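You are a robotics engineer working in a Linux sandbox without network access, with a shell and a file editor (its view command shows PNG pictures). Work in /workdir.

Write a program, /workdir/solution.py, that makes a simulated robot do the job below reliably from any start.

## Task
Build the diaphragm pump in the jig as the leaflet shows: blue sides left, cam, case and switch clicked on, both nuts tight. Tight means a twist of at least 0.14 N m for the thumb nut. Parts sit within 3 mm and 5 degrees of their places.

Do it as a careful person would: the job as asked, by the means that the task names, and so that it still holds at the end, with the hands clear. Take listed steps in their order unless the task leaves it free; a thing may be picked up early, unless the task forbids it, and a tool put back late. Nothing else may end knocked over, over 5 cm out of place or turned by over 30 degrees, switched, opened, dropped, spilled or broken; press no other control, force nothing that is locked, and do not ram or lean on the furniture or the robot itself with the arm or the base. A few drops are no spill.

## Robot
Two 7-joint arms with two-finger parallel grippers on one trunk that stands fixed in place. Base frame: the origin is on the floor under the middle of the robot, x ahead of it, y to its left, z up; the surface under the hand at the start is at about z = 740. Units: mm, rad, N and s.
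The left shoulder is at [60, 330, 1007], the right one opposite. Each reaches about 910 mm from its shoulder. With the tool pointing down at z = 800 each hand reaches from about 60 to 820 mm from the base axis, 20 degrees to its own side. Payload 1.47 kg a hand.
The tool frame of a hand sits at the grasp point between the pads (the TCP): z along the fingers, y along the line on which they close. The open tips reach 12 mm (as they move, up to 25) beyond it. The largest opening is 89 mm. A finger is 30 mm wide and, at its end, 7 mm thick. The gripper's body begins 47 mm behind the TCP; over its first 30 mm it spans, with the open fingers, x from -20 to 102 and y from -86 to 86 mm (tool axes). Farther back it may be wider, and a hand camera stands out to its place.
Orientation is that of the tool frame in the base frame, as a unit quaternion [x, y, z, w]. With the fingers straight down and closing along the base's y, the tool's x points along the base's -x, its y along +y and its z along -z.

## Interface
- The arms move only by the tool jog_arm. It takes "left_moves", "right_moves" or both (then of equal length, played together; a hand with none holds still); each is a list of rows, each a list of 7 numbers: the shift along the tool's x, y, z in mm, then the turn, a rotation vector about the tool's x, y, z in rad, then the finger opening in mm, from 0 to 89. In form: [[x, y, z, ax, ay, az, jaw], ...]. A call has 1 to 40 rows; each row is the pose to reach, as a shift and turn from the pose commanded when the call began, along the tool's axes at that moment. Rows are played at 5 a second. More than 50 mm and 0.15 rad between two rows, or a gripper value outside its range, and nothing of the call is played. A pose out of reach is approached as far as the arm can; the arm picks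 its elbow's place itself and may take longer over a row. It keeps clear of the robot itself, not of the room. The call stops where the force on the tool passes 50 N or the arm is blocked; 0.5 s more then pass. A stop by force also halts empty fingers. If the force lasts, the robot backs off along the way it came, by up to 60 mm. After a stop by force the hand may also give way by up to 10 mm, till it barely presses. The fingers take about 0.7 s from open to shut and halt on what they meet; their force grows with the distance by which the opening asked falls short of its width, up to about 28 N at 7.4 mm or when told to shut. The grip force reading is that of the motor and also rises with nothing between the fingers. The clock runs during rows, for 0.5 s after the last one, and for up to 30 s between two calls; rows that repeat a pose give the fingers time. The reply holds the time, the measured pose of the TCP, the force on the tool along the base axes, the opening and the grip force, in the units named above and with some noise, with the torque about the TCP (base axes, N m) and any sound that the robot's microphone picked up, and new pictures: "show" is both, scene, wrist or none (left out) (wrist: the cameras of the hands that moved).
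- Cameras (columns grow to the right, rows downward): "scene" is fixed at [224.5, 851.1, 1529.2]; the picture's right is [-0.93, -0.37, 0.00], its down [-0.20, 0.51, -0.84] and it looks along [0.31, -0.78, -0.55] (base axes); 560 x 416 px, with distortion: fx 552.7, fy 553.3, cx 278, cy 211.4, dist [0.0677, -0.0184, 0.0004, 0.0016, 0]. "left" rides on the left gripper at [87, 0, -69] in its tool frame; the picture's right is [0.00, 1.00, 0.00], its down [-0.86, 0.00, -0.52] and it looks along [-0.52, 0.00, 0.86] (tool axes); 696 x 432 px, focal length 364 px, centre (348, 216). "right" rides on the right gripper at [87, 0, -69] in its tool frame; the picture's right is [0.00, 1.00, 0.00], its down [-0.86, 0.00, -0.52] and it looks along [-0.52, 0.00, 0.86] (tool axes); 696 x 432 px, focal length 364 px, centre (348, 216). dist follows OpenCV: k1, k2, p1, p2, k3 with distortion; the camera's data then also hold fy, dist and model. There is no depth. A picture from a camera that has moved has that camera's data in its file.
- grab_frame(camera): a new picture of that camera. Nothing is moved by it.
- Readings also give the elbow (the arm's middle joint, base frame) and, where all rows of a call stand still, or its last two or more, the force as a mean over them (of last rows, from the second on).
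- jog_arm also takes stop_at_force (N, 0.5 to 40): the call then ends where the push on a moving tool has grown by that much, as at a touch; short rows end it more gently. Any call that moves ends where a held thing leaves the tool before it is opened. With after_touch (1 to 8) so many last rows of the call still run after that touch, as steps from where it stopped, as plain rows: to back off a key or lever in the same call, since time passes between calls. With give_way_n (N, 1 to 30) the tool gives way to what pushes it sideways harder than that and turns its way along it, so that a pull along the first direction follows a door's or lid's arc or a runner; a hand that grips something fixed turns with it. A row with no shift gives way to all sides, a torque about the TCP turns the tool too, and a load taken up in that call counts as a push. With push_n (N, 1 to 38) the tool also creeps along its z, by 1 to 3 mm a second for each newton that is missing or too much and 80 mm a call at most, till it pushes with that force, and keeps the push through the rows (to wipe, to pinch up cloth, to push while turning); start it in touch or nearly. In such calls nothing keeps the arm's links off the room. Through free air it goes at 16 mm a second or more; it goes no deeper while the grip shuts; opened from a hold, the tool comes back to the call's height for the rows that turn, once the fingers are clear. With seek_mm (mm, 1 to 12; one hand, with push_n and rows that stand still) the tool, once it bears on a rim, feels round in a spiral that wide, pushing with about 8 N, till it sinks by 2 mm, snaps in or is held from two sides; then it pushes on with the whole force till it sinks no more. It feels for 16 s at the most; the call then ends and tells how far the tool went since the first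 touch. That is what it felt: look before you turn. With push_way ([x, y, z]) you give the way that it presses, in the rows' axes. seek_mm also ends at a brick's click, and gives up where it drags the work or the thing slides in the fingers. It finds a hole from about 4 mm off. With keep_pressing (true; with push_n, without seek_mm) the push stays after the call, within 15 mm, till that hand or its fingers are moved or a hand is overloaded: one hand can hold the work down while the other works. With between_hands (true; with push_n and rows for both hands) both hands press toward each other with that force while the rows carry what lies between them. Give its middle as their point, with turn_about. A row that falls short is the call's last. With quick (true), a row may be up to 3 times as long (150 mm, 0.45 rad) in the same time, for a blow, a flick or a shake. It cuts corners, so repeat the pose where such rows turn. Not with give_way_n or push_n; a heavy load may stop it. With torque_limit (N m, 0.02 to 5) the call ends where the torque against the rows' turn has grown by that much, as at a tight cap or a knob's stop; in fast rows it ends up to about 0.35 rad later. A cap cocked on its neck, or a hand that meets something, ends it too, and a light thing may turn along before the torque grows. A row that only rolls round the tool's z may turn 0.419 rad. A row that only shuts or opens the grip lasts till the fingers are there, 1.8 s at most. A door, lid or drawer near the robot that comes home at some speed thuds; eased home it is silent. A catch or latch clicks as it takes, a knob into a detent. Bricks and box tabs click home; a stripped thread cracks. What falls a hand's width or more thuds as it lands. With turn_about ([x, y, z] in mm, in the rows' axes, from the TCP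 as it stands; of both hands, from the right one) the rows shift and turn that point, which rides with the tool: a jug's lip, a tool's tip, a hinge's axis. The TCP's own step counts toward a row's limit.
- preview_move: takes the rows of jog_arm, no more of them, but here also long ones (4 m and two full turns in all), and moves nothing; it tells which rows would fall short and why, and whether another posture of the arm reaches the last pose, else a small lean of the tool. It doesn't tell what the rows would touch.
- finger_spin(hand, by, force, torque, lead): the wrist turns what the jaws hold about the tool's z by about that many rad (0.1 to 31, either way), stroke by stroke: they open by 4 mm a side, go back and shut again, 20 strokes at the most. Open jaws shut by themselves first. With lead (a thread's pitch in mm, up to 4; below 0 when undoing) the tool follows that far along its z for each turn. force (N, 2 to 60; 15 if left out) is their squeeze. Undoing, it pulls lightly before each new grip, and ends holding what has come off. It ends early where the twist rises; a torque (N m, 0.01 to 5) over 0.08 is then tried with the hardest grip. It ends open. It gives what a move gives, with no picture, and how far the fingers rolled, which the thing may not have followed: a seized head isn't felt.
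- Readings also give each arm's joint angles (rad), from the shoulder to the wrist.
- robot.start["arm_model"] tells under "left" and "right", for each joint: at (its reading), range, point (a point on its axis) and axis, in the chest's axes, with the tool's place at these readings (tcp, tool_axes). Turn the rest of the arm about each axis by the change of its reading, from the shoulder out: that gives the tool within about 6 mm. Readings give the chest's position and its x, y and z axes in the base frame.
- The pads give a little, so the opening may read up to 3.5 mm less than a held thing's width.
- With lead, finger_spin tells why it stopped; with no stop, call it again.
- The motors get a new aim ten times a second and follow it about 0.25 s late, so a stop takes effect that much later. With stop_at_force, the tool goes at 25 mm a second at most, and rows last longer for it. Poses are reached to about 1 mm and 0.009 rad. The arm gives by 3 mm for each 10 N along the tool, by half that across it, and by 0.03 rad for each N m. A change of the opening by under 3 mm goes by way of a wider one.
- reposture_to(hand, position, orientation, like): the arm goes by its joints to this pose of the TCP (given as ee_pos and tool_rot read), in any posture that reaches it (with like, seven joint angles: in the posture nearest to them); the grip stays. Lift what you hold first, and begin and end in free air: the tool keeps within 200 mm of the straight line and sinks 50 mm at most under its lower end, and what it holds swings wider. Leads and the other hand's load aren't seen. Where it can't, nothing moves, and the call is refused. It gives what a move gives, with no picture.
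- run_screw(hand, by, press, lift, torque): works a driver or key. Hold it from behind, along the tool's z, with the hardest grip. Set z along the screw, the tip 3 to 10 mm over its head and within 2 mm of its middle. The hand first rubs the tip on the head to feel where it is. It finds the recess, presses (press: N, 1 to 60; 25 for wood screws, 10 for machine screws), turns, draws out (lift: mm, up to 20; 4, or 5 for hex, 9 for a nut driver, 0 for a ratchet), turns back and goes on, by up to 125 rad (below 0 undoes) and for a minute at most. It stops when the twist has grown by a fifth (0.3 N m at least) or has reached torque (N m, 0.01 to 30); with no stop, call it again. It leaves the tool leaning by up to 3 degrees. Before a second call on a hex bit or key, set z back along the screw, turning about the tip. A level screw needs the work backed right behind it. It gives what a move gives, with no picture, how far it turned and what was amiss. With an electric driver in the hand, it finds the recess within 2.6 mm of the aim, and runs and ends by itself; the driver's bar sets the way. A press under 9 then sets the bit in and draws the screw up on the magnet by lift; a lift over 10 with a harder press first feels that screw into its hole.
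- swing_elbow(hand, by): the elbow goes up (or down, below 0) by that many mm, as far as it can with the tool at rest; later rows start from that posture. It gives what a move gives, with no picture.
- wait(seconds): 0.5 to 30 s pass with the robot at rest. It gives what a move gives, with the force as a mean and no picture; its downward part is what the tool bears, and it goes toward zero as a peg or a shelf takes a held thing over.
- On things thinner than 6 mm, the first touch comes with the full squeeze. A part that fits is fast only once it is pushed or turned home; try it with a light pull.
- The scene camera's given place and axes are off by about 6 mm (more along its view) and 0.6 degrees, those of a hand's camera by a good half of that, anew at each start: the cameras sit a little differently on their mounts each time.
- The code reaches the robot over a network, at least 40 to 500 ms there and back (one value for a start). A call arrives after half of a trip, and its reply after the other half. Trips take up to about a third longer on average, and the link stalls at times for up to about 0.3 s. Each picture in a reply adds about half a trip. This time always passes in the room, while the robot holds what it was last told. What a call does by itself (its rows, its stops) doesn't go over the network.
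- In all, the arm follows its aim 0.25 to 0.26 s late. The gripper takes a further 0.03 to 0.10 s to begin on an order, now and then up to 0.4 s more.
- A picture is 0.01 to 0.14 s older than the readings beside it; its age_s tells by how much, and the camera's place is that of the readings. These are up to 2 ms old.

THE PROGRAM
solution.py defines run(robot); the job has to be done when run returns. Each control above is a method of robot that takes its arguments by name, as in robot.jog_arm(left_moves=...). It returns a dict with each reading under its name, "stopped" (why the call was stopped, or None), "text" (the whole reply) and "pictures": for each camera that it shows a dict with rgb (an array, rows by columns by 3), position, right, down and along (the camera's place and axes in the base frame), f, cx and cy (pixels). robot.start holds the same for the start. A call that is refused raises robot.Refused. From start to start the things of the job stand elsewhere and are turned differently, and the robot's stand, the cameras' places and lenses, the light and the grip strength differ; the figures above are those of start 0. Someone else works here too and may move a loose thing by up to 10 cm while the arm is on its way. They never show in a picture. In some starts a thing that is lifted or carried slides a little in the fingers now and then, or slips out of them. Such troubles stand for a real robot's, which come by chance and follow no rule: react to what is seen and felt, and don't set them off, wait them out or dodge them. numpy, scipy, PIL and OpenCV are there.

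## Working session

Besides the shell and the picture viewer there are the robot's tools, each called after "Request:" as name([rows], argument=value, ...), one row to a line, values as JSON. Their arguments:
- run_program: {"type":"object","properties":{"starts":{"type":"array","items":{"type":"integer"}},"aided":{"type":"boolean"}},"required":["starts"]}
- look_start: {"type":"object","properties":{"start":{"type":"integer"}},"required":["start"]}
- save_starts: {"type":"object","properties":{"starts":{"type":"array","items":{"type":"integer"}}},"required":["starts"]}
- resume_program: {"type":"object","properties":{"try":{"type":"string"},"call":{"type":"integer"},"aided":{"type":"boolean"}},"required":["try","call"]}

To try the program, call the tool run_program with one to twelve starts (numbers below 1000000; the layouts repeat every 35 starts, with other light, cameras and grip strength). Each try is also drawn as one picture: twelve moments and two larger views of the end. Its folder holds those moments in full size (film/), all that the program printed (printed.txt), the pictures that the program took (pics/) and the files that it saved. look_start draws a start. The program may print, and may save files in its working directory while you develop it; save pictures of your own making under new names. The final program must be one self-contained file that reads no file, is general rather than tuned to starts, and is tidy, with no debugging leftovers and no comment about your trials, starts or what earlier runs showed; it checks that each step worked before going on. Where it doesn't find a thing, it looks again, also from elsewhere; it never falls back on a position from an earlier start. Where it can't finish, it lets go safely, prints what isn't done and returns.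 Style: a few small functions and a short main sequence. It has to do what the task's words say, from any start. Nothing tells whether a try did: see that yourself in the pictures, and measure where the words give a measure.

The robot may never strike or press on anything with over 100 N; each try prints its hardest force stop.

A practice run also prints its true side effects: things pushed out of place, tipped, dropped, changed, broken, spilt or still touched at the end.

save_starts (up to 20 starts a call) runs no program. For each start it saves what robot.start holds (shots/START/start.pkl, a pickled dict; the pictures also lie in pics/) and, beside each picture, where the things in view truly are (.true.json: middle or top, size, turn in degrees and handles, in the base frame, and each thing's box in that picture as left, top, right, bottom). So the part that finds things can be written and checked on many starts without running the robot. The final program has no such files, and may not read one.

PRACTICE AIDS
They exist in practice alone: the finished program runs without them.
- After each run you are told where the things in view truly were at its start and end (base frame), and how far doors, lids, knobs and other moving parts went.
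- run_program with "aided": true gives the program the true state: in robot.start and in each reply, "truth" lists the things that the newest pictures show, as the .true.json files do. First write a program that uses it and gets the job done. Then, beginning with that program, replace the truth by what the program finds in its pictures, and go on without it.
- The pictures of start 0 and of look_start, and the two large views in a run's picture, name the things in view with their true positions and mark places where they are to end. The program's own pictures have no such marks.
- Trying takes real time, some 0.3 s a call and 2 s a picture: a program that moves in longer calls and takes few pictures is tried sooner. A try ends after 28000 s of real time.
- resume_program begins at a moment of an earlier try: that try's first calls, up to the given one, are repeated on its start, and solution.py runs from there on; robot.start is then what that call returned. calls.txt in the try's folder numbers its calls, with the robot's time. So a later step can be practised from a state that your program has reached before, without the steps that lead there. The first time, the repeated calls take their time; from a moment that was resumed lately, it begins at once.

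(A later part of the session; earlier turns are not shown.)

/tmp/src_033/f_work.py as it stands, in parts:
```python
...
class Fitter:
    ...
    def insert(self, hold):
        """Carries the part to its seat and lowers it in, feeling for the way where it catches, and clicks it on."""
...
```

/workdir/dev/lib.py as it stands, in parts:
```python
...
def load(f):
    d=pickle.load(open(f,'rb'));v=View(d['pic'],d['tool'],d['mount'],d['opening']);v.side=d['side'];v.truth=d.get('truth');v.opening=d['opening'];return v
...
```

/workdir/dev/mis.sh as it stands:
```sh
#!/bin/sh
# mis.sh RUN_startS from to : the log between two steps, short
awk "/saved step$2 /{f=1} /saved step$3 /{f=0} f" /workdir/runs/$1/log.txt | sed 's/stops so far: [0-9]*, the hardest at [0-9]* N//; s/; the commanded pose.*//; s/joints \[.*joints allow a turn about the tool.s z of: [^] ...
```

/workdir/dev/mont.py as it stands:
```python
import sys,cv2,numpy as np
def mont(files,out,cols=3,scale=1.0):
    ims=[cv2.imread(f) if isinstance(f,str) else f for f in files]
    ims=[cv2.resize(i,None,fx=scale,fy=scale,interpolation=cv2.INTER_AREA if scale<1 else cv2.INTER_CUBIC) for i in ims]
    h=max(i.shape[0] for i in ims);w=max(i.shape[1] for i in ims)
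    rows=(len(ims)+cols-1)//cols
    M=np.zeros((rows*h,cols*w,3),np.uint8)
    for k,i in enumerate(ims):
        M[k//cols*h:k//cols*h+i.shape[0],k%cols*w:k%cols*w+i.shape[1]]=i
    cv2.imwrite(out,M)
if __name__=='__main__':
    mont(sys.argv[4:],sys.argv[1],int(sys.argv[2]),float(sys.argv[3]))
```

Request:
run_program(starts=[100,101,102,103,104,105,106,107,108,109,110,111])

```text
start 100: the program ran to its end; ended at 1801 s after 672 calls; force stops 0; side effects: none; picture: runs/033_start100/film.png
truly, at the start (base frame, mm): large motor middle [568.0, 56.0, 772.0], turned -136.0 degrees; wobble plate middle [781.0, 103.0, 748.0], turned 58.0 degrees; diaphragm holder middle [476.0, -40.0, 747.0], turned 36.0 degrees; valve plate middle [772.0, -53.0, 746.0], turned -166.0 degrees; blue inlet valve middle [533.0, 127.0, 748.0], turned 60.0 degrees; red outlet valve middle [620.0, -213.0, 748.0], turned -66.0 degrees; pump head middle [722.0, -162.0, 751.0], turned 174.0 degrees; brass cam middle [718.0, 181.0, 745.0], turned -154.0 degrees; crank case middle [622.0, 251.0, 775.0], turned -47.0 degrees; thumb nut middle [571.0, -52.0, 747.0], turned -21.0 degrees; thumb nut middle [653.0, -75.0, 747.0], turned 9.0 degrees; pressure switch middle [600.0, -162.0, 753.0], turned -87.0 degrees; piped intake weight middle [707.0, 364.0, 757.0], turned 90.0 degrees; short intake tube middle [712.0, 415.0, 760.0]; leaded lamp plate middle [767.0, 405.0, 770.0], turned -90.0 degrees
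truly, at the end (base frame, mm): large motor middle [660.0, 76.0, 778.0], turned -93.0 degrees; diaphragm holder middle [660.0, 75.0, 817.0], turned 88.0 degrees; valve plate middle [660.0, 75.0, 830.0], turned -92.0 degrees; pump head middle [660.0, 75.0, 847.0], turned -92.0 degrees; crank case middle [660.0, 76.0, 826.0], turned -93.0 degrees; thumb nut middle [678.0, 56.0, 859.0], turned -80.0 degrees; thumb nut middle [642.0, 95.0, 859.0], turned -20.0 degrees; pressure switch middle [660.0, 75.0, 865.0], turned 17.0 degrees; piped intake weight middle [707.0, 364.0, 757.0], turned 90.0 degrees; short intake tube middle [712.0, 415.0, 760.0]; piped bottle collar middle [743.0, 442.0, 770.0], turned -90.0 degrees; leaded lamp plate middle [767.0, 405.0, 770.0], turned -90.0 degrees; short feed tube middle [769.0, 450.0, 773.0]
Mishap: the left hand was stopped on its way.
Mishap: the fingers missed the diaphragm holder.
The pump is built.

start 101: the program ran to its end; ended at 1408 s after 559 calls; force stops 0; side effects: none; picture: runs/033_start101/film.png
truly, at the start (base frame, mm): large motor middle [723.0, 223.0, 772.0], turned -77.0 degrees; wobble plate middle [605.0, 322.0, 748.0], turned 3.0 degrees; diaphragm holder middle [471.0, 92.0, 747.0], turned 56.0 degrees; valve plate middle [732.0, 57.0, 746.0], turned 76.0 degrees; blue inlet valve middle [462.0, -127.0, 748.0], turned 91.0 degrees; red outlet valve middle [537.0, -162.0, 748.0], turned 144.0 degrees; pump head middle [728.0, -78.0, 751.0], turned -67.0 degrees; brass cam middle [698.0, 177.0, 745.0], turned -15.0 degrees; crank case middle [540.0, 283.0, 775.0], turned 95.0 degrees; thumb nut middle [555.0, -8.0, 747.0], turned 170.0 degrees; thumb nut middle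 [415.0, 6.0, 747.0], turned 22.0 degrees; pressure switch middle [620.0, -43.0, 753.0], turned 71.0 degrees; piped intake weight middle [657.0, 414.0, 757.0], turned 90.0 degrees; short intake tube middle [662.0, 465.0, 760.0]; leaded lamp plate middle [717.0, 455.0, 770.0], turned -90.0 degrees; piped bottle collar middle [693.0, 492.0, 770.0], turned -90.0 degrees
truly, at the end (base frame, mm): large motor middle [610.0, 125.0, 778.0], turned -93.0 degrees; diaphragm holder middle [610.0, 125.0, 817.0], turned 88.0 degrees; valve plate middle [610.0, 125.0, 830.0], turned -92.0 degrees; pump head middle [610.0, 126.0, 847.0], turned -92.0 degrees; crank case middle [610.0, 125.0, 826.0], turned 88.0 degrees; thumb nut middle [592.0, 145.0, 859.0], turned 92.0 degrees; thumb nut middle [628.0, 106.0, 859.0], turned -40.0 degrees; pressure switch middle [610.0, 126.0, 865.0], turned 148.0 degrees; piped intake weight middle [657.0, 414.0, 757.0], turned 90.0 degrees; short intake tube middle [662.0, 465.0, 760.0]; piped bottle collar middle [693.0, 492.0, 770.0], turned -90.0 degrees; leaded lamp plate middle [717.0, 455.0, 770.0], turned -90.0 degrees
The pump is built.

start 102: the program ran to its end; ended at 1337 s after 513 calls; force stops 0; side effects: none; picture: runs/033_start102/film.png
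truly, at the start (base frame, mm): large motor middle [503.0, 126.0, 772.0], turned 43.0 degrees; wobble plate middle [533.0, 13.0, 748.0], turned -106.0 degrees; diaphragm holder middle [408.0, -57.0, 747.0], turned 87.0 degrees; valve plate middle [740.0, 64.0, 746.0], turned -114.0 degrees; blue inlet valve middle [572.0, -66.0, 748.0], turned 118.0 degrees; red outlet valve middle [537.0, -185.0, 748.0], turned 153.0 degrees; pump head middle [711.0, -172.0, 751.0], turned 142.0 degrees; brass cam middle [625.0, 181.0, 745.0], turned 22.0 degrees; crank case middle [485.0, 207.0, 775.0], turned -164.0 degrees; thumb nut middle [494.0, 72.0, 747.0], turned 95.0 degrees; thumb nut middle [625.0, -92.0, 747.0], turned 150.0 degrees; pressure switch middle [720.0, -87.0, 753.0], turned 62.0 degrees; piped intake weight middle [657.0, 314.0, 757.0], turned 90.0 degrees; short intake tube middle [662.0, 365.0, 760.0]; piped bottle collar middle [693.0, 392.0, 770.0], turned -90.0 degrees; leaded lamp plate middle [717.0, 355.0, 770.0], turned -90.0 degrees
truly, at the end (base frame, mm): diaphragm holder middle [610.0, 25.0, 817.0], turned 88.0 degrees; valve plate middle [610.0, 25.0, 830.0], turned -92.0 degrees; pump head middle [611.0, 25.0, 847.0], turned -92.0 degrees; crank case middle [610.0, 26.0, 826.0], turned -92.0 degrees; thumb nut middle [592.0, 45.0, 859.0], turned 31.0 degrees; thumb nut middle [628.0, 6.0, 859.0], turned 101.0 degrees; pressure switch middle [611.0, 25.0, 865.0], turned 83.0 degrees; pump clamp middle [495.0, 640.0, 752.0], turned -90.0 degrees; short intake tube middle [662.0, 365.0, 760.0]; leaded battery cell middle [667.0, 488.0, 765.0], turned -180.0 degrees; red cell wire middle [684.0, 472.0, 757.0]; black cell wire middle [686.0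, 467.0, 757.0]; bare housing half middle [545.0, 705.0, 748.0], turned -90.0 degrees
Mishap: the fingers missed the wobble plate.
The pump is built.

start 103: the program ran to its end; ended at 1336 s after 522 calls; force stops 0; side effects: none; picture: runs/033_start103/film.png
truly, at the start (base frame, mm): large motor middle [527.0, 41.0, 772.0], turned 165.0 degrees; wobble plate middle [504.0, -54.0, 748.0], turned 97.0 degrees; diaphragm holder middle [723.0, 112.0, 747.0], turned 38.0 degrees; valve plate middle [727.0, -154.0, 746.0], turned 98.0 degrees; blue inlet valve middle [630.0, -299.0, 748.0], turned -74.0 degrees; red outlet valve middle [419.0, -124.0, 748.0], turned 23.0 degrees; pump head middle [765.0, -357.0, 751.0], turned -101.0 degrees; brass cam middle [703.0, 9.0, 745.0], turned 43.0 degrees; crank case middle [637.0, 93.0, 775.0], turned -93.0 degrees; thumb nut middle [644.0, -167.0, 747.0], turned -117.0 degrees; thumb nut middle [526.0, -189.0, 747.0], turned -45.0 degrees; pressure switch middle [487.0, -268.0, 753.0], turned 170.0 degrees; piped intake weight middle [657.0, 214.0, 757.0], turned 90.0 degrees; short intake tube middle [662.0, 265.0, 760.0]; leaded lamp plate middle [717.0, 255.0, 770.0], turned -90.0 degrees
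truly, at the end (base frame, mm): diaphragm holder middle [610.0, -75.0, 817.0], turned 87.0 degrees; valve plate middle [610.0, -75.0, 830.0], turned -93.0 degrees; pump head middle [610.0, -75.0, 847.0], turned -93.0 degrees; crank case middle [610.0, -75.0, 826.0], turned -93.0 degrees; thumb nut middle [592.0, -55.0, 859.0], turned -145.0 degrees; thumb nut middle [628.0, -95.0, 859.0], turned -73.0 degrees; pressure switch middle [610.0, -75.0, 865.0], turned -159.0 degrees; leaded battery cell middle [667.0, 388.0, 765.0], turned -180.0 degrees; red cell wire middle [684.0, 372.0, 757.0]; short intake tube middle [662.0, 265.0, 760.0]; black cell wire middle [686.0, 367.0, 757.0]; piped bottle collar middle [693.0, 292.0, 770.0], turned -90.0 degrees; piped intake weight middle [657.0, 214.0, 757.0], turned 90.0 degrees; leaded pump middle [717.0, 348.0, 770.0], turned -90.0 degrees; short feed tube middle [719.0, 300.0, 773.0]; black motor wire middle [737.0, 415.0, 762.0]
Mishap: the fingers missed the red outlet valve.
The pump is built.

start 104: the program ran to its end; ended at 1544 s after 626 calls; force stops 0; side effects: none; picture: runs/033_start104/film.png
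truly, at the start (base frame, mm): large motor middle [732.0, -69.0, 772.0], turned 17.0 degrees; wobble plate middle [526.0, 244.0, 748.0], turned 52.0 degrees; diaphragm holder middle [756.0, 160.0, 747.0], turned 153.0 degrees; valve plate middle [588.0, -10.0, 746.0], turned -71.0 degrees; blue inlet valve middle [811.0, -93.0, 748.0], turned 119.0 degrees; red outlet valve middle [633.0, -100.0, 748.0], turned -5.0 degrees; pump head middle [496.0, -96.0, 751.0], turned -6.0 degrees; brass cam middle [686.0, 240.0, 745.0], turned -54.0 degrees; crank case middle [782.0, 321.0, 775.0], turned 37.0 degrees; thumb nut middle [578.0, 67.0, 747.0], turned -105.0 degrees; thumb nut middle [477.0, 57.0, 747.0], turned 13.0 degrees; pressure switch middle [655.0, -49.0, 753.0], turned 135.0 degrees
truly, at the end (base frame, mm): diaphragm holder middle [660.0, 125.0, 817.0], turned 88.0 degrees; valve plate middle [660.0, 125.0, 830.0], turned -92.0 degrees; pump head middle [660.0, 125.0, 847.0], turned -92.0 degrees; crank case middle [660.0, 125.0, 826.0], turned 88.0 degrees; thumb nut middle [678.0, 105.0, 859.0], turned -176.0 degrees; thumb nut middle [642.0, 145.0, 859.0], turned -48.0 degrees; pressure switch middle [660.0, 125.0, 865.0], turned -148.0 degrees; piped intake weight middle [707.0, 414.0, 757.0], turned 90.0 degrees; short intake tube middle [712.0, 465.0, 760.0]; piped bottle collar middle [743.0, 492.0, 770.0], turned -90.0 degrees; leaded lamp plate middle [767.0, 455.0, 770.0], turned -90.0 degrees; short feed tube middle [769.0, 500.0, 773.0]; black cell wire middle [736.0, 567.0, 757.0]; red cell wire middle [734.0, 572.0, 757.0]
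Mishap: the pump head has been moved.
The pump is built.

start 105: the program ran to its end; ended at 1304 s after 513 calls; force stops 0; side effects: none; picture: runs/033_start105/film.png
truly, at the start (base frame, mm): large motor middle [715.0, 124.0, 772.0], turned 113.0 degrees; wobble plate middle [430.0, -7.0, 748.0], turned 107.0 degrees; diaphragm holder middle [521.0, 93.0, 747.0], turned 146.0 degrees; valve plate middle [747.0, -146.0, 746.0], turned 117.0 degrees; blue inlet valve middle [587.0, 5.0, 748.0], turned 171.0 degrees; red outlet valve middle [517.0, 0.0, 748.0], turned -25.0 degrees; pump head middle [673.0, -258.0, 751.0], turned -154.0 degrees; brass cam middle [754.0, 30.0, 745.0], turned 76.0 degrees; crank case middle [625.0, 106.0, 775.0], turned 34.0 degrees; thumb nut middle [534.0, -88.0, 747.0], turned -44.0 degrees; thumb nut middle [591.0, -129.0, 747.0], turned 128.0 degrees; pressure switch middle [562.0, -219.0, 753.0], turned -111.0 degrees; piped intake weight middle [707.0, 264.0, 757.0], turned 90.0 degrees; short intake tube middle [712.0, 315.0, 760.0]; piped bottle collar middle [743.0, 342.0, 770.0], turned -90.0 degrees
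truly, at the end (base frame, mm): large motor middle [660.0, -24.0, 778.0], turned 87.0 degrees; diaphragm holder middle [661.0, -24.0, 817.0], turned 87.0 degrees; valve plate middle [661.0, -24.0, 830.0], turned -93.0 degrees; blue inlet valve middle [661.0, -14.0, 838.0], turned 44.0 degrees; pump head middle [660.0, -24.0, 847.0], turned -93.0 degrees; brass cam middle [660.0, -24.0, 805.0], turned 66.0 degrees; crank case middle [660.0, -24.0, 826.0], turned 87.0 degrees; thumb nut middle [642.0, -5.0, 859.0], turned -87.0 degrees; thumb nut middle [678.0, -44.0, 859.0], turned 92.0 degrees; pressure switch middle [660.0, -24.0, 865.0], turned -80.0 degrees; short intake tube middle [712.0, 315.0, 760.0]; piped intake weight middle [707.0, 264.0, 757.0], turned 90.0 degrees; short feed tube middle [769.0, 350.0, 773.0]; leaded lamp plate middle [767.0, 305.0, 770.0], turned -90.0 degrees
Mishap: the fingers missed the wobble plate.
The pump is built.

start 106: the program ran to its end; ended at 1608 s after 650 calls; force stops 0; side effects: none; picture: runs/033_start106/film.png
truly, at the start (base frame, mm): large motor middle [547.0, 223.0, 772.0], turned -14.0 degrees; wobble plate middle [558.0, 125.0, 748.0], turned -67.0 degrees; diaphragm holder middle [442.0, 244.0, 747.0], turned -43.0 degrees; valve plate middle [675.0, -51.0, 746.0], turned 66.0 degrees; blue inlet valve middle [534.0, -4.0, 748.0], turned -40.0 degrees; red outlet valve middle [573.0, 178.0, 748.0], turned -1.0 degrees; pump head middle [790.0, 179.0, 751.0], turned -13.0 degrees; brass cam middle [695.0, 250.0, 745.0], turned -55.0 degrees; crank case middle [626.0, 309.0, 775.0], turned 76.0 degrees; thumb nut middle [468.0, 55.0, 747.0], turned 18.0 degrees; thumb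 nut middle [413.0, 66.0, 747.0], turned 9.0 degrees; pressure switch middle [592.0, -173.0, 753.0], turned 176.0 degrees; piped intake weight middle [707.0, 414.0, 757.0], turned 90.0 degrees; short intake tube middle [712.0, 464.0, 760.0]; piped bottle collar middle [743.0, 492.0, 770.0], turned -90.0 degrees
truly, at the end (base frame, mm): large motor middle [660.0, 125.0, 778.0], turned -93.0 degrees; diaphragm holder middle [660.0, 125.0, 817.0], turned -93.0 degrees; valve plate middle [660.0, 125.0, 830.0], turned -93.0 degrees; pump head middle [660.0, 125.0, 847.0], turned -93.0 degrees; crank case middle [660.0, 125.0, 826.0], turned 87.0 degrees; thumb nut middle [642.0, 145.0, 859.0], turned 2.0 degrees; thumb nut middle [678.0, 105.0, 859.0], turned 3.0 degrees; pressure switch middle [660.0, 125.0, 865.0], turned -74.0 degrees; piped intake weight middle [707.0, 414.0, 757.0], turned 90.0 degrees; short intake tube middle [712.0, 464.0, 760.0]; piped bottle collar middle [743.0, 492.0, 770.0], turned -90.0 degrees; leaded lamp plate middle [767.0, 455.0, 770.0], turned -90.0 degrees; leaded battery cell middle [717.0, 588.0, 765.0], turned -180.0 degrees; pump clamp middle [545.0, 740.0, 752.0], turned -90.0 degrees; short feed tube middle [769.0, 500.0, 773.0]; black cell wire middle [736.0, 567.0, 757.0]
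Mishap: the diaphragm holder slid in the fingers.
Mishap: the diaphragm holder slid in the fingers.
Mishap: the diaphragm holder slid in the fingers.
Mishap: the valve plate slid in the fingers.
Mishap: the left hand was stopped on its way.
Mishap: the fingers missed the blue inlet valve.
Mishap: the left hand was stopped on its way.
The pump is built.

start 107: the program ran to its end; ended at 1754 s after 593 calls; force stops 0; side effects: none; picture: runs/033_start107/film.png
truly, at the start (base frame, mm): large motor middle [531.0, 51.0, 772.0], turned -116.0 degrees; wobble plate middle [734.0, -161.0, 748.0], turned 77.0 degrees; diaphragm holder middle [522.0, -77.0, 747.0], turned 4.0 degrees; valve plate middle [776.0, 75.0, 746.0], turned 55.0 degrees; blue inlet valve middle [578.0, 224.0, 748.0], turned -12.0 degrees; red outlet valve middle [704.0, 117.0, 748.0], turned -135.0 degrees; pump head middle [734.0, -240.0, 751.0], turned 8.0 degrees; brass cam middle [754.0, -28.0, 745.0], turned 32.0 degrees; crank case middle [682.0, 188.0, 775.0], turned -111.0 degrees; thumb nut middle [496.0, -10.0, 747.0], turned 100.0 degrees; thumb nut middle [628.0, -81.0, 747.0], turned 80.0 degrees; pressure switch middle [584.0, -191.0, 753.0], turned -166.0 degrees; piped intake weight middle [707.0, 314.0, 757.0], turned 90.0 degrees; short intake tube middle [712.0, 365.0, 760.0]; piped bottle collar middle [743.0, 392.0, 770.0], turned -90.0 degrees; leaded lamp plate middle [767.0, 355.0, 770.0], turned -90.0 degrees
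truly, at the end (base frame, mm): large motor middle [660.0, 26.0, 778.0], turned -93.0 degrees; diaphragm holder middle [660.0, 25.0, 817.0], turned 87.0 degrees; valve plate middle [661.0, 26.0, 830.0], turned -93.0 degrees; pump head middle [660.0, 26.0, 847.0], turned -93.0 degrees; crank case middle [660.0, 26.0, 826.0], turned -93.0 degrees; thumb nut middle [678.0, 6.0, 859.0], turned 45.0 degrees; thumb nut middle [642.0, 46.0, 859.0], turned 27.0 degrees; pressure switch middle [660.0, 26.0, 865.0], turned -147.0 degrees; short intake tube middle [712.0, 365.0, 760.0]; piped intake weight middle [707.0, 314.0, 757.0], turned 90.0 degrees; leaded battery cell middle [717.0, 488.0, 765.0], turned -180.0 degrees; piped bottle collar middle [743.0, 392.0, 770.0], turned -90.0 degrees; red cell wire middle [734.0, 472.0, 757.0]; black cell wire middle [736.0, 467.0, 757.0]; leaded lamp plate middle [767.0, 355.0, 770.0], turned -90.0 degrees; short feed tube middle [769.0, 400.0, 773.0]
The pump is built.

start 108: the program ran to its end; ended at 1259 s after 527 calls; force stops 0; side effects: none; picture: runs/033_start108/film.png
truly, at the start (base frame, mm): large motor middle [708.0, 53.0, 772.0], turned 166.0 degrees; wobble plate middle [729.0, 230.0, 748.0], turned -8.0 degrees; diaphragm holder middle [418.0, 141.0, 747.0], turned 62.0 degrees; valve plate middle [416.0, -69.0, 746.0], turned 150.0 degrees; blue inlet valve middle [500.0, -262.0, 748.0], turned -14.0 degrees; red outlet valve middle [726.0, -49.0, 748.0], turned 117.0 degrees; pump head middle [797.0, -247.0, 751.0], turned -113.0 degrees; brass cam middle [747.0, 145.0, 745.0], turned 55.0 degrees; crank case middle [577.0, 163.0, 775.0], turned -130.0 degrees; thumb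 nut middle [536.0, -75.0, 747.0], turned 100.0 degrees; thumb nut middle [677.0, -53.0, 747.0], turned 175.0 degrees; pressure switch middle [543.0, -227.0, 753.0], turned 173.0 degrees; piped intake weight middle [657.0, 314.0, 757.0], turned 90.0 degrees; short intake tube middle [662.0, 365.0, 760.0]; leaded lamp plate middle [717.0, 355.0, 770.0], turned -90.0 degrees; piped bottle collar middle [693.0, 392.0, 770.0], turned -90.0 degrees
truly, at the end (base frame, mm): diaphragm holder middle [610.0, 26.0, 817.0], turned 89.0 degrees; valve plate middle [610.0, 26.0, 830.0], turned -91.0 degrees; red outlet valve middle [610.0, 15.0, 838.0], turned 128.0 degrees; pump head middle [610.0, 26.0, 847.0], turned -91.0 degrees; crank case middle [610.0, 25.0, 826.0], turned -91.0 degrees; thumb nut middle [629.0, 6.0, 859.0], turned 60.0 degrees; thumb nut middle [591.0, 45.0, 859.0], turned -143.0 degrees; short intake tube middle [662.0, 365.0, 760.0]; piped intake weight middle [657.0, 314.0, 757.0], turned 90.0 degrees; piped bottle collar middle [693.0, 392.0, 770.0], turned -90.0 degrees; black cell wire middle [686.0, 467.0, 757.0]; short feed tube middle [719.0, 400.0, 773.0]; leaded lamp plate middle [717.0, 355.0, 770.0], turned -90.0 degrees; leaded pump middle [717.0, 448.0, 770.0], turned -90.0 degrees; black lamp wire middle [761.0, 461.0, 759.0]; red lamp wire middle [767.0, 460.0, 757.0]
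The pump is built.

start 109: the program ran to its end; ended at 1395 s after 522 calls; force stops 0; side effects: none; picture: runs/033_start109/film.png
truly, at the start (base frame, mm): large motor middle [452.0, 37.0, 772.0], turned -31.0 degrees; wobble plate middle [670.0, 119.0, 748.0], turned 158.0 degrees; diaphragm holder middle [353.0, 150.0, 747.0], turned 107.0 degrees; valve plate middle [670.0, -87.0, 746.0], turned 82.0 degrees; blue inlet valve middle [461.0, -76.0, 748.0], turned 64.0 degrees; red outlet valve middle [722.0, -211.0, 748.0], turned -149.0 degrees; pump head middle [368.0, -151.0, 751.0], turned -59.0 degrees; brass cam middle [709.0, 13.0, 745.0], turned 153.0 degrees; crank case middle [545.0, 139.0, 775.0], turned -76.0 degrees; thumb nut middle [529.0, 10.0, 747.0], turned -125.0 degrees; thumb nut middle [530.0, -93.0, 747.0], turned -16.0 degrees; pressure switch middle [635.0, -179.0, 753.0], turned -103.0 degrees
truly, at the end (base frame, mm): diaphragm holder middle [610.0, 25.0, 817.0], turned 87.0 degrees; valve plate middle [610.0, 26.0, 830.0], turned -93.0 degrees; pump head middle [610.0, 26.0, 847.0], turned -93.0 degrees; crank case middle [610.0, 26.0, 826.0], turned -93.0 degrees; thumb nut middle [628.0, 6.0, 859.0], turned -172.0 degrees; thumb nut middle [592.0, 46.0, 859.0], turned -65.0 degrees; pressure switch middle [610.0, 26.0, 865.0], turned -83.0 degrees; pump clamp middle [495.0, 640.0, 752.0], turned -90.0 degrees; short intake tube middle [662.0, 365.0, 760.0]; piped intake weight middle [657.0, 314.0, 757.0], turned 90.0 degrees; leaded battery cell middle [667.0, 488.0, 765.0], turned -180.0 degrees; piped bottle collar middle [693.0, 392.0, 770.0], turned -90.0 degrees; red cell wire middle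 [684.0, 472.0, 757.0]; black cell wire middle [686.0, 467.0, 757.0]; short feed tube middle [719.0, 400.0, 773.0]; leaded lamp plate middle [717.0, 355.0, 770.0], turned -90.0 degrees
The pump is built.

start 110: the program ran to its end; ended at 1560 s after 579 calls; force stops 0; side effects: none; picture: runs/033_start110/film.png
truly, at the start (base frame, mm): large motor middle [461.0, 162.0, 772.0], turned -124.0 degrees; wobble plate middle [561.0, 79.0, 748.0], turned -167.0 degrees; diaphragm holder middle [368.0, 265.0, 747.0], turned 80.0 degrees; valve plate middle [633.0, -46.0, 746.0], turned 57.0 degrees; blue inlet valve middle [685.0, 151.0, 748.0], turned 118.0 degrees; red outlet valve middle [468.0, 68.0, 748.0], turned -120.0 degrees; pump head middle [607.0, -152.0, 751.0], turned 171.0 degrees; brass cam middle [636.0, 225.0, 745.0], turned 91.0 degrees; crank case middle [610.0, 292.0, 775.0], turned -147.0 degrees; thumb nut middle [402.0, 179.0, 747.0], turned 152.0 degrees; thumb nut middle [442.0, 13.0, 747.0], turned -178.0 degrees; pressure switch middle [553.0, -73.0, 753.0], turned -47.0 degrees; piped intake weight middle [657.0, 414.0, 757.0], turned 90.0 degrees; short intake tube middle [662.0, 464.0, 760.0]; leaded lamp plate middle [717.0, 455.0, 770.0], turned -90.0 degrees; piped bottle collar middle [693.0, 492.0, 770.0], turned -90.0 degrees
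truly, at the end (base frame, mm): diaphragm holder middle [610.0, 125.0, 817.0], turned 88.0 degrees; valve plate middle [610.0, 125.0, 830.0], turned -92.0 degrees; pump head middle [610.0, 125.0, 847.0], turned -92.0 degrees; crank case middle [610.0, 125.0, 826.0], turned -92.0 degrees; thumb nut middle [628.0, 105.0, 859.0], turned 65.0 degrees; thumb nut middle [592.0, 145.0, 859.0], turned 124.0 degrees; pressure switch middle [610.0, 125.0, 865.0], turned 41.0 degrees; piped intake weight middle [657.0, 414.0, 757.0], turned 90.0 degrees; short intake tube middle [662.0, 464.0, 760.0]; piped bottle collar middle [693.0, 492.0, 770.0], turned -90.0 degrees; leaded lamp plate middle [717.0, 455.0, 770.0], turned -90.0 degrees; leaded battery cell middle [667.0, 588.0, 765.0], turned -180.0 degrees; short feed tube middle [719.0, 500.0, 773.0]; black cell wire middle [686.0, 567.0, 757.0]; red cell wire middle [684.0, 572.0, 757.0]; leaded pump middle [717.0, 547.0, 770.0], turned -90.0 degrees
Mishap: the fingers missed the diaphragm holder.
The pump is built.

start 111: the program ran to its end; ended at 1356 s after 540 calls; force stops 0; side effects: none; picture: runs/033_start111/film.png
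truly, at the start (base frame, mm): large motor middle [663.0, 64.0, 772.0], turned 108.0 degrees; wobble plate middle [649.0, -164.0, 748.0], turned -53.0 degrees; diaphragm holder middle [551.0, 156.0, 747.0], turned -101.0 degrees; valve plate middle [489.0, -8.0, 746.0], turned -127.0 degrees; blue inlet valve middle [698.0, 191.0, 748.0], turned 3.0 degrees; red outlet valve middle [723.0, -198.0, 748.0], turned 70.0 degrees; pump head middle [725.0, -67.0, 751.0], turned 77.0 degrees; brass cam middle [706.0, 126.0, 745.0], turned -66.0 degrees; crank case middle [635.0, 185.0, 775.0], turned 77.0 degrees; thumb nut middle [387.0, -35.0, 747.0], turned 133.0 degrees; thumb nut middle [517.0, -228.0, 747.0], turned 86.0 degrees; pressure switch middle [608.0, -244.0, 753.0], turned 80.0 degrees; piped intake weight middle [657.0, 264.0, 757.0], turned 90.0 degrees; short intake tube middle [662.0, 315.0, 760.0]; piped bottle collar middle [693.0, 342.0, 770.0], turned -90.0 degrees; leaded lamp plate middle [717.0, 305.0, 770.0], turned -90.0 degrees
truly, at the end (base frame, mm): large motor middle [610.0, -24.0, 778.0], turned 87.0 degrees; diaphragm holder middle [610.0, -25.0, 817.0], turned -92.0 degrees; valve plate middle [610.0, -24.0, 830.0], turned -92.0 degrees; pump head middle [611.0, -24.0, 847.0], turned -92.0 degrees; crank case middle [610.0, -24.0, 826.0], turned 88.0 degrees; thumb nut middle [592.0, -5.0, 859.0], turned 72.0 degrees; thumb nut middle [628.0, -44.0, 859.0], turned 72.0 degrees; pressure switch middle [611.0, -24.0, 865.0], turned 112.0 degrees; pump clamp middle [495.0, 590.0, 752.0], turned -90.0 degrees; leaded battery cell middle [667.0, 438.0, 765.0], turned -180.0 degrees; short intake tube middle [662.0, 315.0, 760.0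]; piped intake weight middle [657.0, 264.0, 757.0], turned 90.0 degrees; red cell wire middle [684.0, 422.0, 757.0]; black cell wire middle [686.0, 417.0, 757.0]; piped bottle collar middle [693.0, 342.0, 770.0], turned -90.0 degrees; leaded pump middle [717.0, 398.0, 770.0], turned -90.0 degrees
Mishap: the pump head has been moved.
Mishap: the right hand was stopped on its way.
The pump is built.
```

View /workdir/runs/033_start108/film.png

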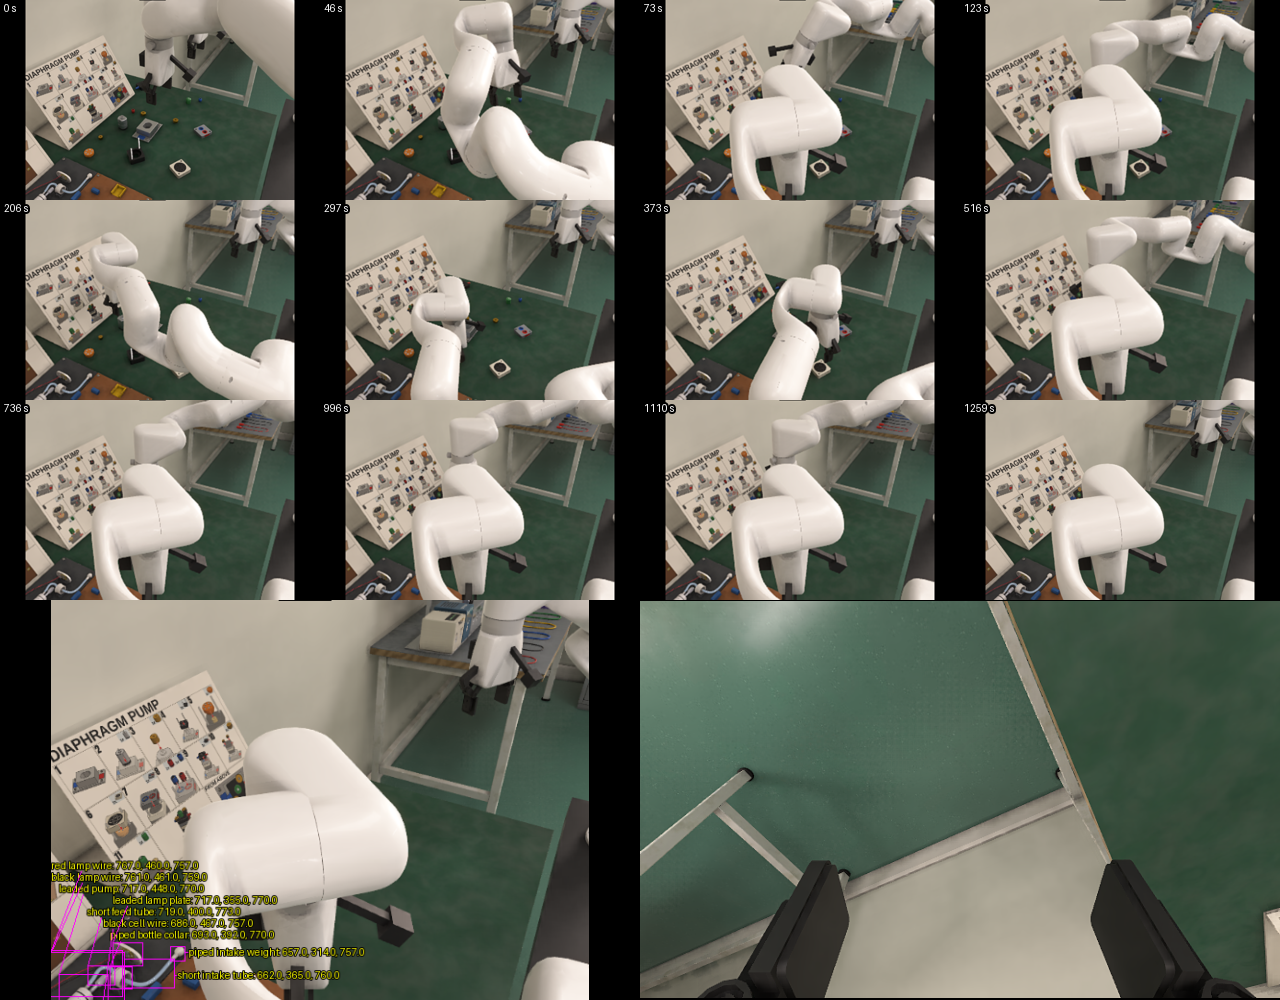

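```bash
cd /workdir; dev/mis.sh 033_start108 11 99; grep -h -B2 "TRAVEL FAILED" runs/033_*/log.txt | grep -E "^   #" | cut -c1-330; for d in runs/033_*; do grep -B7 "fingers missed" $d/log.txt | grep -v "^   view" | cut -c1-170; done
```

```text
== saved step11 at call 493
[493] plan pressure switch right [ 543.23 -227.2    -0.59] roll 1.58 lean 0.0 cost 0.67 goal False
[496] hover [-0.78  0.75  0.   -0.   -0.    0.  ] [0.79, 0.67]
[502] taken [-0.76  0.53  0.02 -0.   -0.   -0.  ] 0.88 22.1
[505] carried 0 0.89 22.1
   #508 t1227 jog_arm right {'stop_at_force': 4} pos [610.4  23.9 890.4] F [-0.5 -0.3  0.4] T [ 0.01  0.   -0.02] w 22.1 g 27.5 | stopped in row 3 (right hand): the force on the tool changed
   #509 t1229 jog_arm right {'push_n': 7} pos [610.8  24.6 890.3] F [-0.5 -1.3  5.8] T [ 0.    0.05 -0.01] w 22.1 g 27.7 | 
[512] carried 0 0.8 22.1
   #517 t1237 jog_arm right {'stop_at_force': 4} pos [610.6  24.9 884.7] F [-0.7  0.   3. ] T [0.05 0.   0.  ] w 22.1 g 28.2 | 
   #518 t1239 jog_arm right {'push_n': 8} pos [610.3  25.1 883.7] F [-1.9  0.5  7.3] T [-0.12  0.15 -0.01] w 22.1 g 27.6 | heard: snap
[526] inspect [ 0.68  0.13 -0.98 -1.7  -1.14 -0.29] 0.79
== done pressure switch, cpu 2
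PRINT The pump is built.
JOINTS [-1.66  0.76  0.54  0.64 -1.7   1.22 -2.69] [ 0.25  1.76  2.27  2.68 -0.4   2.17  0.76]
   #190 t412 jog_arm left {} pos [738.9  97.8 915.1] F [0.7 0.4 0.1] T [ 0.01  0.06 -0.01] w 21.5 g 0.1 | heard: thud stopped in row 10 (left hand): the held thing left the tool
   #320 t662 jog_arm left {} pos [546.9  33.6 902.7] F [0.5 0.2 0.1] T [-0.03 -0.02  0.02] w 39.7 g 0.1 | heard: thud stopped in row 24 (left hand): the held thing left the tool
   #442 t910 jog_arm left {} pos [434.4 -49.5 906.9] F [-0.6 -0.4  0.8] T [ 0.01 -0.04  0.03] w 40.0 g 0.1 | heard: thud stopped in row 21 (left hand): the held thing left the tool
   #333 t670 jog_arm right {} pos [511.2 -91.9 897.6] F [-0.1  0.3 -0.4] T [0.   0.   0.04] w 40.0 g 0.0 | heard: thud stopped in row 23 (right hand): the held thing left the tool
== done wobble plate, cpu 11
== saved step4 at call 243
[243] plan diaphragm holder left [476.46 -39.74  -0.94] roll 1.36 lean 0.0 cost 0.74 goal False
[246] hover [-0.33 -0.24  0.07  0.   -0.   -0.  ] [0.9, 0.9]
   #247 t544 jog_arm left {'stop_at_force': 6} pos [476.  -38.1 779.4] F [-0.2  0.4 -0.6] T [ 0.02 -0.02  0.02] w 64.1 g 0.0 | 
   #248 t545 jog_arm left {'stop_at_force': 6} pos [476.7 -39.1 765.2] F [ 0.5 -0.4  0.4] T [ 0.01 -0.01  0.02] w 64.1 g 0.0 | 
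PRINT Mishap: the fingers missed the diaphragm holder.
== done crank case, cpu 3
== saved step3 at call 156
[156] plan wobble plate left [531.52  14.14  -1.37] roll 1.57 lean 0.0 cost 2.58 goal False
[159] hover [0.44 1.45 0.02 0.   0.   0.  ] [0.85, 0.81]
   #160 t332 jog_arm left {'stop_at_force': 6} pos [532.5  13.9 791. ] F [-1.   0.   0.3] T [ 0.01  0.02 -0.03] w 47.2 g 0.0 | 
   #161 t334 jog_arm left {'stop_at_force': 6} pos [534.   13.8 773.9] F [ 0.  -0.4  0.3] T [ 0.02  0.01 -0.03] w 47.2 g 0.0 | 
PRINT Mishap: the fingers missed the wobble plate.
== done blue inlet valve, cpu 3
== saved step7 at call 275
[275] plan red outlet valve right [ 418.85 -124.14    1.37] roll 1.56 lean 0.0 cost 0.74 goal False
[278] hover [ 0.5  -0.04 -0.   -0.    0.   -0.  ] [1.0, 1.0]
   #279 t570 jog_arm right {'stop_at_force': 6} pos [ 423.7 -133.5  789.3] F [ 0.8 -0.1  0.7] T [ 0.02 -0.01 -0.01] w 27.2 g 0.1 | 
   #280 t571 jog_arm right {'stop_at_force': 6} pos [ 423.9 -132.9  774.4] F [-0.7 -0.3 -0.5] T [-0.02  0.    0.  ] w 27.2 g 0.1 | 
PRINT Mishap: the fingers missed the red outlet valve.
== done crank case, cpu 3
== saved step3 at call 176
[176] plan wobble plate right [429.9   -6.22   0.  ] roll 1.5 lean 0.0 cost 0.78 goal False
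[180] hover [ 0.41 -0.28 -0.04  0.    0.   -0.  ] [0.79, 0.81]
   #181 t374 jog_arm right {'stop_at_force': 6} pos [431.3  -7.9 790. ] F [-0.5  0.1  0.4] T [-0.03  0.04 -0.03] w 46.8 g 0.0 | 
   #182 t376 jog_arm right {'stop_at_force': 6} pos [431.4  -7.1 774.8] F [ 0.  -0.3  0.4] T [-0.01 -0.02 -0.02] w 46.8 g 0.1 | 
PRINT Mishap: the fingers missed the wobble plate.
== done valve plate, cpu 16
== saved step6 at call 362
[362] plan blue inlet valve left [533.71  -3.75   0.2 ] roll 1.49 lean 0.0 cost 0.64 goal False
[365] hover [-0.14 -0.46  0.   -0.    0.   -0.  ] [0.96, 1.0]
   #366 t763 jog_arm left {'stop_at_force': 6} pos [539.8   4.5 790.3] F [ 0.4  0.  -0.2] T [ 0.01  0.02 -0.02] w 27.0 g 0.1 | 
   #367 t765 jog_arm left {'stop_at_force': 6} pos [539.8   4.5 774.3] F [ 0.5  1.4 -0.4] T [ 0.01 -0.01  0.  ] w 27.0 g 0.1 | 
PRINT Mishap: the fingers missed the blue inlet valve.
== done wobble plate, cpu 4
== saved step4 at call 183
[183] plan diaphragm holder left [368.39 264.94  -0.18] roll 1.6 lean 0.0 cost 0.97 goal False
[186] hover [-0.11 -0.07  0.06  0.    0.   -0.01] [0.59, 0.6]
   #187 t418 jog_arm left {'stop_at_force': 6} pos [368.3 265.4 778.8] F [ 0.4  0.2 -0.5] T [-0.01  0.   -0.03] w 64.9 g 0.1 | 
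   #188 t420 jog_arm left {'stop_at_force': 6} pos [368.3 265.8 765.4] F [0.2 0.3 0.2] T [-0.01 -0.02  0.  ] w 64.9 g 0.0 | 
PRINT Mishap: the fingers missed the diaphragm holder.
```

```bash
cd /workdir; export OMP_NUM_THREADS=1 OPENBLAS_NUM_THREADS=1; cat > dev/ends.py <<'E'
import sys,glob,pickle,cv2,numpy as np
sys.path.insert(0,'/workdir/dev')
from mont import mont
ims=[]
for d in sorted(glob.glob(f'/workdir/runs/{sys.argv[1]}_*')):
    f=sorted(glob.glob(d+'/v*.pkl'))
    if f: im=pickle.load(open(f[-1],'rb'))['pic']['rgb'][...,::-1]
    else: im=cv2.imread(sorted(glob.glob(d+'/pics/*.png'))[-1])
    im=np.ascontiguousarray(im[40:400,168:528]); cv2.putText(im,d.split('start')[1],(5,22),0,.7,(0,255,255),2); ims.append(im)
mont(ims,'/tmp/m.png',4,1.0)
E
python dev/ends.py 033; for d in runs/033_*; do grep -A30 "fingers missed" $d/log.txt | grep -E "study|plan|PRINT" | head -3| cut -c1-150; done; ls runs/033_start100/pics | tail -3
```

```text
PRINT Mishap: the fingers missed the diaphragm holder.
[266] study upright [493.65  32.98 740.36   0.    -0.     2.17] 0.55
[266] plan diaphragm holder left [493.65  32.98  -0.97] roll 1.2 lean 0.0 cost 0.77 goal False
PRINT Mishap: the fingers missed the wobble plate.
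[181] study upright [544.37  95.61 740.33  -0.     0.    -0.  ] 0.6
[181] plan wobble plate right [544.37  95.61   0.  ] roll 1.51 lean 0.0 cost 0.94 goal False
PRINT Mishap: the fingers missed the red outlet valve.
[296] study upright [409.28 -51.09 739.97   0.    -0.     0.  ] 0.68
[296] plan red outlet valve right [409.28 -51.09   1.57] roll 1.52 lean 0.0 cost 0.7 goal False
PRINT Mishap: the fingers missed the wobble plate.
[199] study upright [344.62  41.46 740.1   -0.    -0.     0.  ] 0.71
[199] plan wobble plate right [344.62  41.46   0.2 ] roll 1.51 lean 0.0 cost 0.78 goal False
PRINT Mishap: the fingers missed the blue inlet valve.
[384] study upright [469.61 -34.51 740.    -0.    -0.     0.  ] 0.7
[384] plan blue inlet valve left [469.61 -34.51  -0.  ] roll 1.41 lean 0.0 cost 0.64 goal False
PRINT Mishap: the fingers missed the diaphragm holder.
[207] study upright [314.2  232.01 740.16   0.     0.     2.8 ] 0.56
[207] plan diaphragm holder left [314.2  232.01   2.8 ] roll 3.17 lean 0.15 cost 1.83 goal (array([350.17,  85.03, 740.  ]), np.float64(1.0))
727_left.png
731_left.json
731_left.png
```

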